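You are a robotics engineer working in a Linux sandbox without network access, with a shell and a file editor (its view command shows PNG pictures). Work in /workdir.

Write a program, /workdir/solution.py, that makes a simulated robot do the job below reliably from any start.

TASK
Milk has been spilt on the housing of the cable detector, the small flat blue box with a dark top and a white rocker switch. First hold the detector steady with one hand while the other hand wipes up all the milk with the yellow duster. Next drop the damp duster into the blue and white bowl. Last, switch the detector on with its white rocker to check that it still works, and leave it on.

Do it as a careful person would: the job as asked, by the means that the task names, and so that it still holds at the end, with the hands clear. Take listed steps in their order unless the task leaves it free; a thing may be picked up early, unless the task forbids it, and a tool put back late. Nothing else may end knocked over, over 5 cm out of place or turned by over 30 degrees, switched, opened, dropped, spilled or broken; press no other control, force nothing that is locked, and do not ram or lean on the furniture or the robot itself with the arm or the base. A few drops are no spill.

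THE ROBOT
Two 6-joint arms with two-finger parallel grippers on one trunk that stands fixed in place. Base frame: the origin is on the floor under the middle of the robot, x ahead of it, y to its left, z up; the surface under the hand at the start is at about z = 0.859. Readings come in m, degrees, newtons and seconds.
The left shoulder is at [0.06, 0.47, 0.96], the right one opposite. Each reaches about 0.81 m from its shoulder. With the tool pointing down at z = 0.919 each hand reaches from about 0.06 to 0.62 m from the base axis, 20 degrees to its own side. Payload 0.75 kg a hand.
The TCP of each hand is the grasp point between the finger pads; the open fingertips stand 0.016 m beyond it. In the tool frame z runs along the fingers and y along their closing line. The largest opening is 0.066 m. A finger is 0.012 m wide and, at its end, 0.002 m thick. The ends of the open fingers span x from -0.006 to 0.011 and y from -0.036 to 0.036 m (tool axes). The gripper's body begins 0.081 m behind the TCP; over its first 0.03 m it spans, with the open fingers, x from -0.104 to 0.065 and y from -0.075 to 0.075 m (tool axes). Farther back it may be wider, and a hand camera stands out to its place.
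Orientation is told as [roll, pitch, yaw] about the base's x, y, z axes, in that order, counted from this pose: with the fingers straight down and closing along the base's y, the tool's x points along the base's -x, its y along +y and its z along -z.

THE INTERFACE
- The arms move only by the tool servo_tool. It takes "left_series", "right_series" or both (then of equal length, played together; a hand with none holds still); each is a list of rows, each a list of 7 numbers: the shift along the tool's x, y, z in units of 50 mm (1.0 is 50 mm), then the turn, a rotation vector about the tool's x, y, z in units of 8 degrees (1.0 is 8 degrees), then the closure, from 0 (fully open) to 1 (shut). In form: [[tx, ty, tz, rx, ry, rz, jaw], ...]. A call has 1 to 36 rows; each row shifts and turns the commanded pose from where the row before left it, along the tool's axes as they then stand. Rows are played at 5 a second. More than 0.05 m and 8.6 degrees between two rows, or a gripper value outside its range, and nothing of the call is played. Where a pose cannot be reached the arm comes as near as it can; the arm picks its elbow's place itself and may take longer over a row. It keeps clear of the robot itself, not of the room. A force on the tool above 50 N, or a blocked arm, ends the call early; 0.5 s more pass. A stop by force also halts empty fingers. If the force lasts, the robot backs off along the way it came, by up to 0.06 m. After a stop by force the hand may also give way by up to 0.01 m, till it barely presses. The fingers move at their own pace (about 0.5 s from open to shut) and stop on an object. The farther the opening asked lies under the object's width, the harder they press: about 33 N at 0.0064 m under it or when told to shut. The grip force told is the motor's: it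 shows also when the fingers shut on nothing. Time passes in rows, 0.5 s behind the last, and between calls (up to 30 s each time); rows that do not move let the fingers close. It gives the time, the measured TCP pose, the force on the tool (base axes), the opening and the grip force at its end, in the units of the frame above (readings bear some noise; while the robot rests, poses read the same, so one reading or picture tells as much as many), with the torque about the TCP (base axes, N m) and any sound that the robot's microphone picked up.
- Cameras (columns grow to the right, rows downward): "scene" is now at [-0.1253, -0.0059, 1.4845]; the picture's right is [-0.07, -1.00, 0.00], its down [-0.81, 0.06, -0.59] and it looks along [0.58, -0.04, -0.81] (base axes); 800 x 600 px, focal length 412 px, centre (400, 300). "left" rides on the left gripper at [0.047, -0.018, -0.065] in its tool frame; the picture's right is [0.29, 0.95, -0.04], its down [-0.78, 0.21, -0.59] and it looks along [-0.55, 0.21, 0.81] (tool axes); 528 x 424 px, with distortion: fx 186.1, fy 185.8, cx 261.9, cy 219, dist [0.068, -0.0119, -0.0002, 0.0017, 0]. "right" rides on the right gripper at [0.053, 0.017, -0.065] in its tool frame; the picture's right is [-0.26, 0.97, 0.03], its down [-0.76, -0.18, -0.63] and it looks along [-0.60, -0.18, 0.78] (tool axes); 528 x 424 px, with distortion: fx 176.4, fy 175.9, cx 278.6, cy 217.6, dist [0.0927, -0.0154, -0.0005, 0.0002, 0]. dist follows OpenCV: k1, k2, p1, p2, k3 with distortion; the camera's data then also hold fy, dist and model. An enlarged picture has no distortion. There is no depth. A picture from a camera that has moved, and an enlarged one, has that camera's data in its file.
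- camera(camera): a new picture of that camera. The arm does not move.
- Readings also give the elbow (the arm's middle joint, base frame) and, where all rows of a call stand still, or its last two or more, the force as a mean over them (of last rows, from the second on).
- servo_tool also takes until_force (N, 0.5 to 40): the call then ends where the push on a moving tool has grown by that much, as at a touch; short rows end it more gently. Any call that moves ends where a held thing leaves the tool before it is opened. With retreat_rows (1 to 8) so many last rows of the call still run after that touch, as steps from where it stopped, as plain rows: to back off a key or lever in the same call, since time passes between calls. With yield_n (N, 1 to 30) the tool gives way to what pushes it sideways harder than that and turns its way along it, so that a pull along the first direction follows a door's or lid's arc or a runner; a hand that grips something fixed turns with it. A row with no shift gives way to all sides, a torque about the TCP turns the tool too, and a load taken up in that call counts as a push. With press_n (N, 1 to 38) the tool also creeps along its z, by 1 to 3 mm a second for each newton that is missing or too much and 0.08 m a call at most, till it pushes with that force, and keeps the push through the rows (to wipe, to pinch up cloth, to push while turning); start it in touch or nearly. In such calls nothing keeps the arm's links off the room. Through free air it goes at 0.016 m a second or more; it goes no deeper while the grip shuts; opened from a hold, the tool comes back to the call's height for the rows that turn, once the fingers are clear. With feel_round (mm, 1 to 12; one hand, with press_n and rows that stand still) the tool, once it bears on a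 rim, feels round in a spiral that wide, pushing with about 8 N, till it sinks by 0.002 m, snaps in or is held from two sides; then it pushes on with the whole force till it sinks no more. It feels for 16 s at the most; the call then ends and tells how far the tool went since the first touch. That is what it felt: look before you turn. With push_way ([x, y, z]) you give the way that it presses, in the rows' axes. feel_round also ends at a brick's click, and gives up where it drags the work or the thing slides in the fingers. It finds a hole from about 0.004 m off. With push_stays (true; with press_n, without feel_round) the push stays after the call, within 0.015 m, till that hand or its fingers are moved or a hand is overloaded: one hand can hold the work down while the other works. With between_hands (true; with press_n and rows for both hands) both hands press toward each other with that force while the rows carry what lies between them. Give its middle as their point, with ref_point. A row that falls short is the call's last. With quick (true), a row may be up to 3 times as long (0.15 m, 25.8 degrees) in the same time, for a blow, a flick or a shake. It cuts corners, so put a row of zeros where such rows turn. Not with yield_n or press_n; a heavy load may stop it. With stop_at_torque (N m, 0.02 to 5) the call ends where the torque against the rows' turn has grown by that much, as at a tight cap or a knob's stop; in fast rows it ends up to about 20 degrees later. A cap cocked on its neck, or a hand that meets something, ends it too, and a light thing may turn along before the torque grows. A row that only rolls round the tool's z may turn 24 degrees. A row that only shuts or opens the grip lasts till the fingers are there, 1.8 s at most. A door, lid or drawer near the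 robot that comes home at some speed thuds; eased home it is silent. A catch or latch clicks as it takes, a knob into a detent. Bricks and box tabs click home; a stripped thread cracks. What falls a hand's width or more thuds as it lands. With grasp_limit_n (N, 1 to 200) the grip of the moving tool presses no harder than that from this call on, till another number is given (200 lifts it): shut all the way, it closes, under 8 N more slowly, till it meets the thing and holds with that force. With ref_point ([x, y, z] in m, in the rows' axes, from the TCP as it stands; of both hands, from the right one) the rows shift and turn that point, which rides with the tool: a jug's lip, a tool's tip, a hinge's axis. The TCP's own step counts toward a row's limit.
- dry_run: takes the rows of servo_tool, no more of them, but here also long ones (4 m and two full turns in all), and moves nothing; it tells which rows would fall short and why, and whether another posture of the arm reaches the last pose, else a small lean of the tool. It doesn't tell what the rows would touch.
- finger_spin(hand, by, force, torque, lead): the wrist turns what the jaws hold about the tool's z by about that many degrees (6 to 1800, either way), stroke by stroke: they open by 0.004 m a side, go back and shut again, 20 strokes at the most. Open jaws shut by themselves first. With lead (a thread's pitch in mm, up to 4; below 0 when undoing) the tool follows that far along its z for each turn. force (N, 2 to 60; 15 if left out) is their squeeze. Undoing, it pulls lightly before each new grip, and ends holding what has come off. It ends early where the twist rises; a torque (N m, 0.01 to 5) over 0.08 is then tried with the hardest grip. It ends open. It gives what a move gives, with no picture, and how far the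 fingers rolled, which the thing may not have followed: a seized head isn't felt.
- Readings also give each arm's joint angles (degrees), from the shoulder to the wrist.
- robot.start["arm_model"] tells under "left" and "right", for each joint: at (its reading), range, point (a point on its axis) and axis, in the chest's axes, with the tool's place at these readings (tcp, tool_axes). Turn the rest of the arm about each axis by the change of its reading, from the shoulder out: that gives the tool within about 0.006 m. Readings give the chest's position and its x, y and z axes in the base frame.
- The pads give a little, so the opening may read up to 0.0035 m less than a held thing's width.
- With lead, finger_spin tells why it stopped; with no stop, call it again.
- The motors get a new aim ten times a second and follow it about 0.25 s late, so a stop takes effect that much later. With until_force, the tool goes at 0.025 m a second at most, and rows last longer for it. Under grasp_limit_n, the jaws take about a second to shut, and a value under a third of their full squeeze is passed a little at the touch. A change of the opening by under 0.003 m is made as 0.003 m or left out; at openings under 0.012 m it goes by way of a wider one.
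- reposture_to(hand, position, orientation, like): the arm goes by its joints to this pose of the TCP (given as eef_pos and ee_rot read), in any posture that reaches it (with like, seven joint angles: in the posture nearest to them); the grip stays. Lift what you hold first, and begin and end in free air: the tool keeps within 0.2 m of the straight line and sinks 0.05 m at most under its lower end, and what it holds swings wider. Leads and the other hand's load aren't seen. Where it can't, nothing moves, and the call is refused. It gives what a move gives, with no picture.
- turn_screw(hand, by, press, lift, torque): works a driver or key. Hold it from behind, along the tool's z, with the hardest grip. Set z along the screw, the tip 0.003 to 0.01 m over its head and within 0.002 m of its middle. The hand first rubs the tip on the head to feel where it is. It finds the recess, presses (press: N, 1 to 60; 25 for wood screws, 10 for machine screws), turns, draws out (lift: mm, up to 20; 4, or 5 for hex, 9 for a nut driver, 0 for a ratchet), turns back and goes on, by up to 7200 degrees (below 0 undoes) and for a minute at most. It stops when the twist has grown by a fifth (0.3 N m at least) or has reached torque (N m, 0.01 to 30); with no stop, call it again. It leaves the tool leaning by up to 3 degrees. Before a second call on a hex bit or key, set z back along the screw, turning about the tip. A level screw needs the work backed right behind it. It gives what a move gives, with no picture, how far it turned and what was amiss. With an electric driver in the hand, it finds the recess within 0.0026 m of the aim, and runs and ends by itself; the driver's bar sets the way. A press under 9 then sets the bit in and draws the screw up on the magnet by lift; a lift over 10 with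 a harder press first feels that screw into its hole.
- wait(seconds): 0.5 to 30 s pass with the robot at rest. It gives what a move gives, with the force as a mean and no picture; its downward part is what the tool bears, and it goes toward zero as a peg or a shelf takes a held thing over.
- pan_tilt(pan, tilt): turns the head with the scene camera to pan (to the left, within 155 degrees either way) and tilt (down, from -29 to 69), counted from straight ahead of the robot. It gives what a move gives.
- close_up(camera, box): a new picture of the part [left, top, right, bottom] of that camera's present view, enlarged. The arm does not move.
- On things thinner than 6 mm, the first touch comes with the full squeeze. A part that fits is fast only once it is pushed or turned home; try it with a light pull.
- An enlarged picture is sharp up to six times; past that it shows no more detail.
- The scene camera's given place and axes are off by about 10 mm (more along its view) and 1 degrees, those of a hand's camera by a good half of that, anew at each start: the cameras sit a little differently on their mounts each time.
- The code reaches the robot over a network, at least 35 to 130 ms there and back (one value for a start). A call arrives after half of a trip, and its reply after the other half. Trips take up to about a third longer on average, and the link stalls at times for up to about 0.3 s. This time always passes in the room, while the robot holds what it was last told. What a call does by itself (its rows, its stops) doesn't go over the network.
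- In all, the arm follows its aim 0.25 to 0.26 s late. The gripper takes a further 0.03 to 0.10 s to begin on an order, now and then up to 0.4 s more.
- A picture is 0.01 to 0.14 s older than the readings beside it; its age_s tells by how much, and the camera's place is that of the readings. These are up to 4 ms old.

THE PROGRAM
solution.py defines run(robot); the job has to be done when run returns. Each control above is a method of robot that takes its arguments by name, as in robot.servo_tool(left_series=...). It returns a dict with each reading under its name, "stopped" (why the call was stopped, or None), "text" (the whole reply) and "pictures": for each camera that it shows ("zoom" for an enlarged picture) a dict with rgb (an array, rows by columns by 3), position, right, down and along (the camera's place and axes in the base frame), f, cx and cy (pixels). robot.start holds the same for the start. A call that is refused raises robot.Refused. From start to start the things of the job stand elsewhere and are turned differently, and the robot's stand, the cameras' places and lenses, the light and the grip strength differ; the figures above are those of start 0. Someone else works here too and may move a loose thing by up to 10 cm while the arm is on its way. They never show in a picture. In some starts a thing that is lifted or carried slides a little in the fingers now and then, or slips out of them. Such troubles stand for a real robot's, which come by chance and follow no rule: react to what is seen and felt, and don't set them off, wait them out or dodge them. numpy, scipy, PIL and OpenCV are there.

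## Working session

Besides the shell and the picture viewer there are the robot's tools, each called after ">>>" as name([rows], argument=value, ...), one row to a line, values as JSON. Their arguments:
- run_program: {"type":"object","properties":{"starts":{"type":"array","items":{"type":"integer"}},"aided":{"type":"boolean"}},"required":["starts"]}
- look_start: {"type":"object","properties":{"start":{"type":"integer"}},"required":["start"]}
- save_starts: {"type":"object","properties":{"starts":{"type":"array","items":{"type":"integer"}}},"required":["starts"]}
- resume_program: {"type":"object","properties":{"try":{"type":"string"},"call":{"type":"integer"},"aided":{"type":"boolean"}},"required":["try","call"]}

Start 0 reads:
time: 0.0
left_eef_pos: [0.2587, 0.1313, 1.1422]
left_ee_rot: [0.4, 0.3, 0.0]
left_ft_force: [0.9, -0.3, 0.8]
left_wrist_torque: [0.07, 0.04, 0.02]
left_gripper_width: 0.0661
left_finger_force: 0.0
left_joint angles: [59.6, 10.0, 0.0, 61.2, 0.1, 109.4, 59.5]
left_elbow: [0.116, 0.375, 1.245]
right_eef_pos: [0.2741, -0.0958, 1.1193]
right_ee_rot: [-0.8, 0.4, 0.0]
right_ft_force: [0.5, -0.4, -0.5]
right_wrist_torque: [0.02, -0.01, -0.01]
right_gripper_width: 0.0661
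right_finger_force: 0.0
right_joint angles: [60.2, 17.8, 0.0, 54.4, 0.0, 108.7, 60.2]
right_elbow: [0.1341, -0.341, 1.2267]
chest position: [0.0001, -0.0, 0.9601]
chest axes: [[1.0, 0.0, 0.0], [0.0, 1.0, 0.0], [0.0, 0.0, 1.0]]
head pan, tilt: [-4.1, 54.1]
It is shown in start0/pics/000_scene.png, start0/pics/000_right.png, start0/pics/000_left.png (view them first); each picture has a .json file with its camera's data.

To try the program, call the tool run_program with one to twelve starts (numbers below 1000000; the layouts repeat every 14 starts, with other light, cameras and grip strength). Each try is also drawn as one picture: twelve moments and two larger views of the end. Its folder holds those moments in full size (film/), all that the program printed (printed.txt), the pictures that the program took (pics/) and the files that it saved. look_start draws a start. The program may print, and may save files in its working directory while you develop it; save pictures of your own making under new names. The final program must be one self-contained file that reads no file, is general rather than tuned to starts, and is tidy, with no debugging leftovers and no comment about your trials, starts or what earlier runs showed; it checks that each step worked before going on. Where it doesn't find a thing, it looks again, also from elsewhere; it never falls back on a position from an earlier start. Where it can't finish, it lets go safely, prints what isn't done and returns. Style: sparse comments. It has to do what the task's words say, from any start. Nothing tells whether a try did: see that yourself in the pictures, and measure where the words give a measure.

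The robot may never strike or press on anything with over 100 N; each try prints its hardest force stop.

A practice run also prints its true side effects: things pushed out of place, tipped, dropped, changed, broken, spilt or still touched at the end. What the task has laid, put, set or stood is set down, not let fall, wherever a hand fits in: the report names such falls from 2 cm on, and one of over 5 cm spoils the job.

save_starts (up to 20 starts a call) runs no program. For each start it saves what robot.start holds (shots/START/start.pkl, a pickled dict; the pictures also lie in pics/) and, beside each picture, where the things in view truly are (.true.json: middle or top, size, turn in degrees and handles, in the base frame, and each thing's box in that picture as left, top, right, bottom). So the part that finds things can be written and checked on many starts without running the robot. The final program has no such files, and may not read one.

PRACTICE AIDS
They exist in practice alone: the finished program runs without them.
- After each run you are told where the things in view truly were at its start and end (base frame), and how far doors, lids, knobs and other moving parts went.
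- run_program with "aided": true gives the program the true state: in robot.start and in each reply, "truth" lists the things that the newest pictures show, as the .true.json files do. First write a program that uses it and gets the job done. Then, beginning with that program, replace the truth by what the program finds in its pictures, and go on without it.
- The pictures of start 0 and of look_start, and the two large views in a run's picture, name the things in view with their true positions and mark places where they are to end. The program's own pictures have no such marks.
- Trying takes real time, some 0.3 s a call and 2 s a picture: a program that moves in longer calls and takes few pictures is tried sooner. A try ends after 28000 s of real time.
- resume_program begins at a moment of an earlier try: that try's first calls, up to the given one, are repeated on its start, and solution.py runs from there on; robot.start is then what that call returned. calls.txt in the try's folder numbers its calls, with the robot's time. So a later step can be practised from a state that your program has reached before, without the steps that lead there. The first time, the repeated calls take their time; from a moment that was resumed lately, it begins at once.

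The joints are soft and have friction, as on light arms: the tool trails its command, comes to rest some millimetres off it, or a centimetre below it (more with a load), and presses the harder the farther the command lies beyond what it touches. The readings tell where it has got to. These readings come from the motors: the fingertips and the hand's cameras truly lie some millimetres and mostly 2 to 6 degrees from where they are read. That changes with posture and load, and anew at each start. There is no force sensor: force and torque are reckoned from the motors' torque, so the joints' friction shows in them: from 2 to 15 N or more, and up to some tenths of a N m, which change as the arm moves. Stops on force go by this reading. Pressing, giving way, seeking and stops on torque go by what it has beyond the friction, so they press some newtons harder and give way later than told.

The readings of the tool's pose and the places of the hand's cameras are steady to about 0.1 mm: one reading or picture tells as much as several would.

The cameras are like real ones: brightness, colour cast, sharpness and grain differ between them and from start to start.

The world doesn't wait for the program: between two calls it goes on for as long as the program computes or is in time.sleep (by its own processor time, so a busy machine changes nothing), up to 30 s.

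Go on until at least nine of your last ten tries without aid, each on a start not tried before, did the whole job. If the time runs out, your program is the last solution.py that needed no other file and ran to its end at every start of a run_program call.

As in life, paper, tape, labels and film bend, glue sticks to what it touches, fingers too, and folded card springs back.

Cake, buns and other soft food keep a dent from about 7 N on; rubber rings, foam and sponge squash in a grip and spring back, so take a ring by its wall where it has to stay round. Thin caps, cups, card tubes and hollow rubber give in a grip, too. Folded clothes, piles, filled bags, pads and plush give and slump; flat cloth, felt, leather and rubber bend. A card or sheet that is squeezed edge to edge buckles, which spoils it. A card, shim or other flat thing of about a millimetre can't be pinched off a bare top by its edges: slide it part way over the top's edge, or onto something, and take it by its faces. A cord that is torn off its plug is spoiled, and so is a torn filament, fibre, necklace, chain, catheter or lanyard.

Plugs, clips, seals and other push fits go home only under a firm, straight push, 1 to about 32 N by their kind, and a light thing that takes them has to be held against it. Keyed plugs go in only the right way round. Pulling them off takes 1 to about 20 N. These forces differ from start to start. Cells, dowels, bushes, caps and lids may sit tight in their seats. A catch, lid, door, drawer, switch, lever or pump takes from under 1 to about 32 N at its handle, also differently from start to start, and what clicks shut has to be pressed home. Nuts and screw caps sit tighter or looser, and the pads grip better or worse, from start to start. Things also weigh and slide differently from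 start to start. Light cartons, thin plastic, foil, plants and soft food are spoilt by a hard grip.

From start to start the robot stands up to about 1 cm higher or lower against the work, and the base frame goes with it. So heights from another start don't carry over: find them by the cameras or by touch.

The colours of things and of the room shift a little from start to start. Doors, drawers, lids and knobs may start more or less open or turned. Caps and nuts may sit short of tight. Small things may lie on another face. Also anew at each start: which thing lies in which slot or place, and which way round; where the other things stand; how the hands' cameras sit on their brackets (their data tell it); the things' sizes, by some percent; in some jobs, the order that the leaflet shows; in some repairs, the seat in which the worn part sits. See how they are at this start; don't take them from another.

```bash
cd /workdir && ls -laR . | head -50 && cat start0/pics/*.json; nproc; free -g; python3 -c "import cv2, scipy, numpy; print(cv2.__version__, scipy.__version__, numpy.__version__)"; python3 --version; pip list 2>/dev/null
```

```text
.:
total 16
drwxr-xr-x  4 agent agent 4096 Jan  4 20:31 .
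drwxr-xr-x 22 root  root  4096 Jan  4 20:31 ..
drwxr-xr-x  2 agent agent 4096 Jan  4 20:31 pics
drwxr-xr-x  3 agent agent 4096 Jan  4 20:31 start0

./pics:
total 8
drwxr-xr-x 2 agent agent 4096 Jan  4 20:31 .
drwxr-xr-x 4 agent agent 4096 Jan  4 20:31 ..

./start0:
total 12
drwxr-xr-x 3 agent agent 4096 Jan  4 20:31 .
drwxr-xr-x 4 agent agent 4096 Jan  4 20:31 ..
drwxr-xr-x 2 agent agent 4096 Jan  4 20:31 pics

./start0/pics:
total 1212
drwxr-xr-x 2 agent agent   4096 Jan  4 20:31 .
drwxr-xr-x 3 agent agent   4096 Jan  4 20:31 ..
-rw-r--r-- 1 agent agent    273 Jan  1  1970 000_left.json
-rw-r--r-- 1 agent agent 289604 Jan  1  1970 000_left.png
-rw-r--r-- 1 agent agent    280 Jan  1  1970 000_right.json
-rw-r--r-- 1 agent agent 330689 Jan  1  1970 000_right.png
-rw-r--r-- 1 agent agent    200 Jan  1  1970 000_scene.json
-rw-r--r-- 1 agent agent 595615 Jan  1  1970 000_scene.png
{"position": [0.211, 0.1132, 1.2066], "right": [-0.2949, 0.9541, 0.0531], "down": [0.7841, 0.2098, 0.5841], "along": [0.5461, 0.2139, -0.81], "f": 186.1, "cx": 261.9, "cy": 219.0, "fy": 185.8, "dist": [0.068, -0.0119, -0.0002, 0.0017, 0], "model": "radial", "age_s": 0.031}{"position": [0.2211, -0.0777, 1.1852], "right": [0.2571, 0.9655, -0.0419], "down": [0.7597, -0.1751, 0.6262], "along": [0.5973, -0.1929, -0.7785], "f": 176.4, "cx": 278.6, "cy": 217.6, "fy": 175.9, "dist": [0.0927, -0.0154, -0.0005, 0.0002, 0], "model": "radial", "age_s": 0.034}{"position": [-0.1253, -0.0059, 1.4845], "right": [-0.072, -0.9974, 0.0], "down": [-0.8083, 0.0583, -0.5858], "along": [0.5843, -0.0422, -0.8104], "f": 411.8, "cx": 400.0, "cy": 300.0, "age_s": 0.035}2
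               total        used        free      shared  buff/cache   available
Mem:               3           0           3           0           0           3
Swap:              0           0           0
4.12.0 1.16.1 2.3.5
Python 3.13.15
```

View /workdir/start0/pics/000_scene.png

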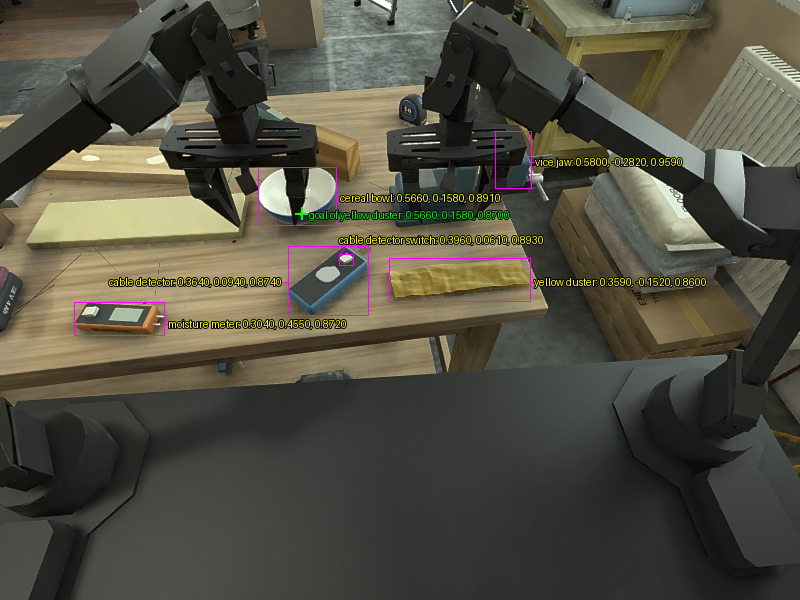

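View /workdir/start0/pics/000_right.png

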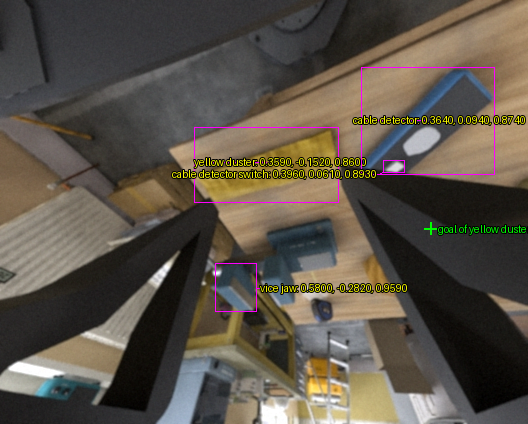

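View /workdir/start0/pics/000_left.png

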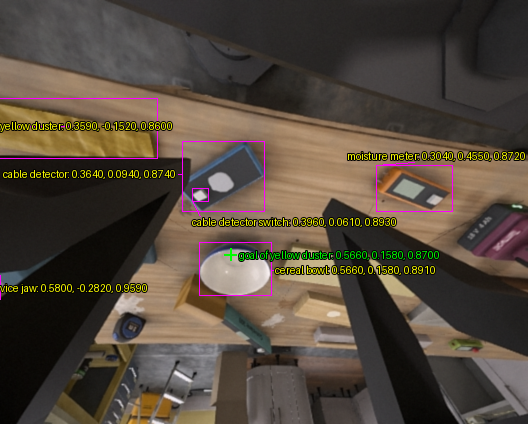

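>>> save_starts(starts=[0,1,2,3,4,5,6,7,8,9,10,11,12,13,14,15,16,17,18,19])

```text
shots/0: start.pkl, pics/000_scene.true.json, pics/000_right.true.json, pics/000_left.true.json
shots/1: start.pkl, pics/000_scene.true.json, pics/000_right.true.json, pics/000_left.true.json
shots/2: start.pkl, pics/000_scene.true.json, pics/000_right.true.json, pics/000_left.true.json
shots/3: start.pkl, pics/000_scene.true.json, pics/000_right.true.json, pics/000_left.true.json
shots/4: start.pkl, pics/000_scene.true.json, pics/000_right.true.json, pics/000_left.true.json
shots/5: start.pkl, pics/000_scene.true.json, pics/000_right.true.json, pics/000_left.true.json
shots/6: start.pkl, pics/000_scene.true.json, pics/000_right.true.json, pics/000_left.true.json
shots/7: start.pkl, pics/000_scene.true.json, pics/000_right.true.json, pics/000_left.true.json
shots/8: start.pkl, pics/000_scene.true.json, pics/000_right.true.json, pics/000_left.true.json
shots/9: start.pkl, pics/000_scene.true.json, pics/000_right.true.json, pics/000_left.true.json
shots/10: start.pkl, pics/000_scene.true.json, pics/000_right.true.json, pics/000_left.true.json
shots/11: start.pkl, pics/000_scene.true.json, pics/000_right.true.json, pics/000_left.true.json
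shots/12: start.pkl, pics/000_scene.true.json, pics/000_right.true.json, pics/000_left.true.json
shots/13: start.pkl, pics/000_scene.true.json, pics/000_right.true.json, pics/000_left.true.json
shots/14: start.pkl, pics/000_scene.true.json, pics/000_right.true.json, pics/000_left.true.json
shots/15: start.pkl, pics/000_scene.true.json, pics/000_right.true.json, pics/000_left.true.json
shots/16: start.pkl, pics/000_scene.true.json, pics/000_right.true.json, pics/000_left.true.json
shots/17: start.pkl, pics/000_scene.true.json, pics/000_right.true.json, pics/000_left.true.json
shots/18: start.pkl, pics/000_scene.true.json, pics/000_right.true.json, pics/000_left.true.json
shots/19: start.pkl, pics/000_scene.true.json, pics/000_right.true.json, pics/000_left.true.json
```

```bash
cd /workdir && ls shots/0 shots/0/pics && cat shots/0/pics/000_scene.true.json && python3 -c "
import pickle
d=pickle.load(open('shots/0/start.pkl','rb'))
for k,v in d.items():
    if k=='pictures':
        for c,p in v.items(): print(c,{a:(b.shape if hasattr(b,'shape') else b) for a,b in p.items()})
    else: print(k,repr(v))
"
```

```text
shots/0:
pics
start.pkl

shots/0/pics:
000_left.json
000_left.png
000_left.true.json
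000_right.json
000_right.png
000_right.true.json
000_scene.json
000_scene.png
000_scene.true.json
{"time_s": 0.0, "things": [{"name": "yellow duster", "centre": [0.359, -0.152, 0.86], "corners": [[0.403, -0.279, 0.86], [0.386, -0.019, 0.86], [0.316, -0.025, 0.86], [0.333, -0.283, 0.86]], "top_z": 0.864, "own_corners": [[0.333, -0.283, 0.86], [0.333, -0.282, 0.862], [0.318, -0.027, 0.862], [0.316, -0.025, 0.86]], "lies_open": 0.53, "box": [389, 258, 530, 301]}, {"name": "cable detector", "centre": [0.364, 0.094, 0.874], "size": [0.15, 0.065, 0.03], "yaw": 135.0, "tilt": 0, "foot_top_z": [0.859, 0.889], "box": [288, 246, 368, 315]}, {"name": "cereal bowl", "centre": [0.566, 0.158, 0.891], "size": [0.16, 0.157, 0.064], "yaw": 162.0, "tilt": 0, "foot_top_z": [0.859, 0.923], "box": [258, 167, 336, 225]}, {"name": "cable detector switch", "centre": [0.396, 0.061, 0.893], "handles": [[0.397, 0.061, 0.897]], "moves": "turns", "axis": [-0.71, -0.7, 0.0], "pivot": [0.396, 0.061, 0.891], "now": -12.0, "shut_open": [-12.0, 12.0], "box": [339, 254, 353, 265]}, {"name": "vice jaw", "centre": [0.58, -0.282, 0.959], "moves": "slides", "axis": [-0.07, 1.0, 0.0], "now": 0.0, "shut_open": [0.0, 0.064], "box": [495, 131, 531, 188]}, {"name": "moisture meter", "centre": [0.304, 0.455, 0.872], "size": [0.144, 0.05, 0.026], "yaw": -98.0, "tilt": 0, "foot_top_z": [0.859, 0.885], "box": [74, 302, 164, 335]}]}stopped None
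text 'time: 0.0\nleft_eef_pos: [0.2587, 0.1313, 1.1422]\nleft_ee_rot: [0.4, 0.3, 0.0]\nleft_ft_force: [0.9, -0.3, 0.8]\nleft_wrist_torque: [0.07, 0.04, 0.02]\nleft_gripper_width: 0.0661\nleft_finger_force: 0.0\nleft_joint angles: [59.6, 10.0, 0.0, 61.2, 0.1, 109.4, 59.5]\nleft_elbow: [0.116, 0.375, 1.245]\nright_eef_pos: [0.2741, -0.0958, 1.1193]\nright_ee_rot: [-0.8, 0.4, 0.0]\nright_ft_force: [0.5, -0.4, -0.5]\nright_wrist_torque: [0.02, -0.01, -0.01]\nright_gripper_width: 0.0661\nright_finger_force: 0.0\nright_joint angles: [60.2, 17.8, 0.0, 54.4, 0.0, 108.7, 60.2]\nright_elbow: [0.1341, -0.341, 1.2267]\nchest position: [0.0001, -0.0, 0.9601]\nchest axes: [[1.0, 0.0, 0.0], [0.0, 1.0, 0.0], [0.0, 0.0, 1.0]]\nhead pan, tilt: [-4.1, 54.1]'
time 0.0
left_eef_pos [0.2587, 0.1313, 1.1422]
left_ee_rot [0.4, 0.3, 0.0]
left_ft_force [0.9, -0.3, 0.8]
left_wrist_torque [0.07, 0.04, 0.02]
left_gripper_width 0.0661
left_finger_force 0.0
left_joint angles [59.6, 10.0, 0.0, 61.2, 0.1, 109.4, 59.5]
left_elbow [0.116, 0.375, 1.245]
right_eef_pos [0.2741, -0.0958, 1.1193]
right_ee_rot [-0.8, 0.4, 0.0]
right_ft_force [0.5, -0.4, -0.5]
right_wrist_torque [0.02, -0.01, -0.01]
right_gripper_width 0.0661
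right_finger_force 0.0
right_joint angles [60.2, 17.8, 0.0, 54.4, 0.0, 108.7, 60.2]
right_elbow [0.1341, -0.341, 1.2267]
chest position [0.0001, -0.0, 0.9601]
chest axes [[1.0, 0.0, 0.0], [0.0, 1.0, 0.0], [0.0, 0.0, 1.0]]
head pan, tilt [-4.1, 54.1]
scene {'position': (3,), 'right': (3,), 'down': (3,), 'along': (3,), 'f': 411.8, 'cx': 400.0, 'cy': 300.0, 'age_s': 0.035, 'rgb': (600, 800, 3)}
right {'position': (3,), 'right': (3,), 'down': (3,), 'along': (3,), 'f': 176.4, 'cx': 278.6, 'cy': 217.6, 'fy': 175.9, 'dist': (5,), 'model': 'radial', 'age_s': 0.034, 'rgb': (424, 528, 3)}
left {'position': (3,), 'right': (3,), 'down': (3,), 'along': (3,), 'f': 186.1, 'cx': 261.9, 'cy': 219.0, 'fy': 185.8, 'dist': (5,), 'model': 'radial', 'age_s': 0.031, 'rgb': (424, 528, 3)}
arm_model {'left': {'at': [59.58, 9.98, 0.0, 61.2, 0.11, 109.4, 59.52], 'range': [[-175.0, 175.0], [-104.0, 70.0], [0.0, 0.0], [2.0, 178.0], [-175.0, 175.0], [-105.0, 126.0], [-175.0, 175.0]], 'point': [[0.06, 0.47, -0.048], [0.06, 0.47, 0.0], [0.06, 0.47, 0.0], [0.116, 0.3746, 0.2851], [0.2119, 0.2113, 0.3496], [0.2598, 0.1297, 0.3819], [0.2591, 0.1305, 0.2772]], 'axis': [[0.0, 0.0, -1.0], [0.8623, 0.5063, 0.0], [0.0, 0.0, 0.0], [0.8623, 0.5063, 0.0], [-0.4793, 0.8162, -0.3225], [0.8626, 0.5058, -0.0018], [0.0067, -0.0078, 0.9999]], 'slides': [False, False, False, False, False, False, False], 'tcp': [0.2585, 0.1313, 0.1822], 'tool_axes': [[-1.0, 0.0008, 0.0059], [0.0009, 1.0, 0.0078], [-0.0059, 0.0078, -1.0]]}, 'right': {'at': [60.23, 17.83, 0.0, 54.41, 0.02, 108.67, 60.17], 'range': [[-175.0, 175.0], [-104.0, 70.0], [0.0, 0.0], [2.0, 178.0], [-175.0, 175.0], [-105.0, 126.0], [-175.0, 175.0]], 'point': [[0.06, -0.47, -0.0481], [0.06, -0.47, 0.0], [0.06, -0.47, 0.0], [0.1337, -0.3411, 0.2674], [0.2283, -0.1757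, 0.3284], [0.2756, -0.0931, 0.3589], [0.2747, -0.0945, 0.2542]], 'axis': [[0.0, 0.0, 1.0], [-0.868, 0.4965, 0.0], [0.0, 0.0, 0.0], [-0.868, 0.4965, 0.0], [0.4728, 0.8266, 0.3052], [-0.8681, 0.4964, 0.0003], [-0.008, -0.0135, -0.9999]], 'slides': [False, False, False, False, False, False, False], 'tcp': [0.2741, -0.0958, 0.1592], 'tool_axes': [[-1.0, -0.0003, 0.0073], [-0.0004, 0.9999, -0.0135], [-0.0073, -0.0135, -0.9999]]}}
```

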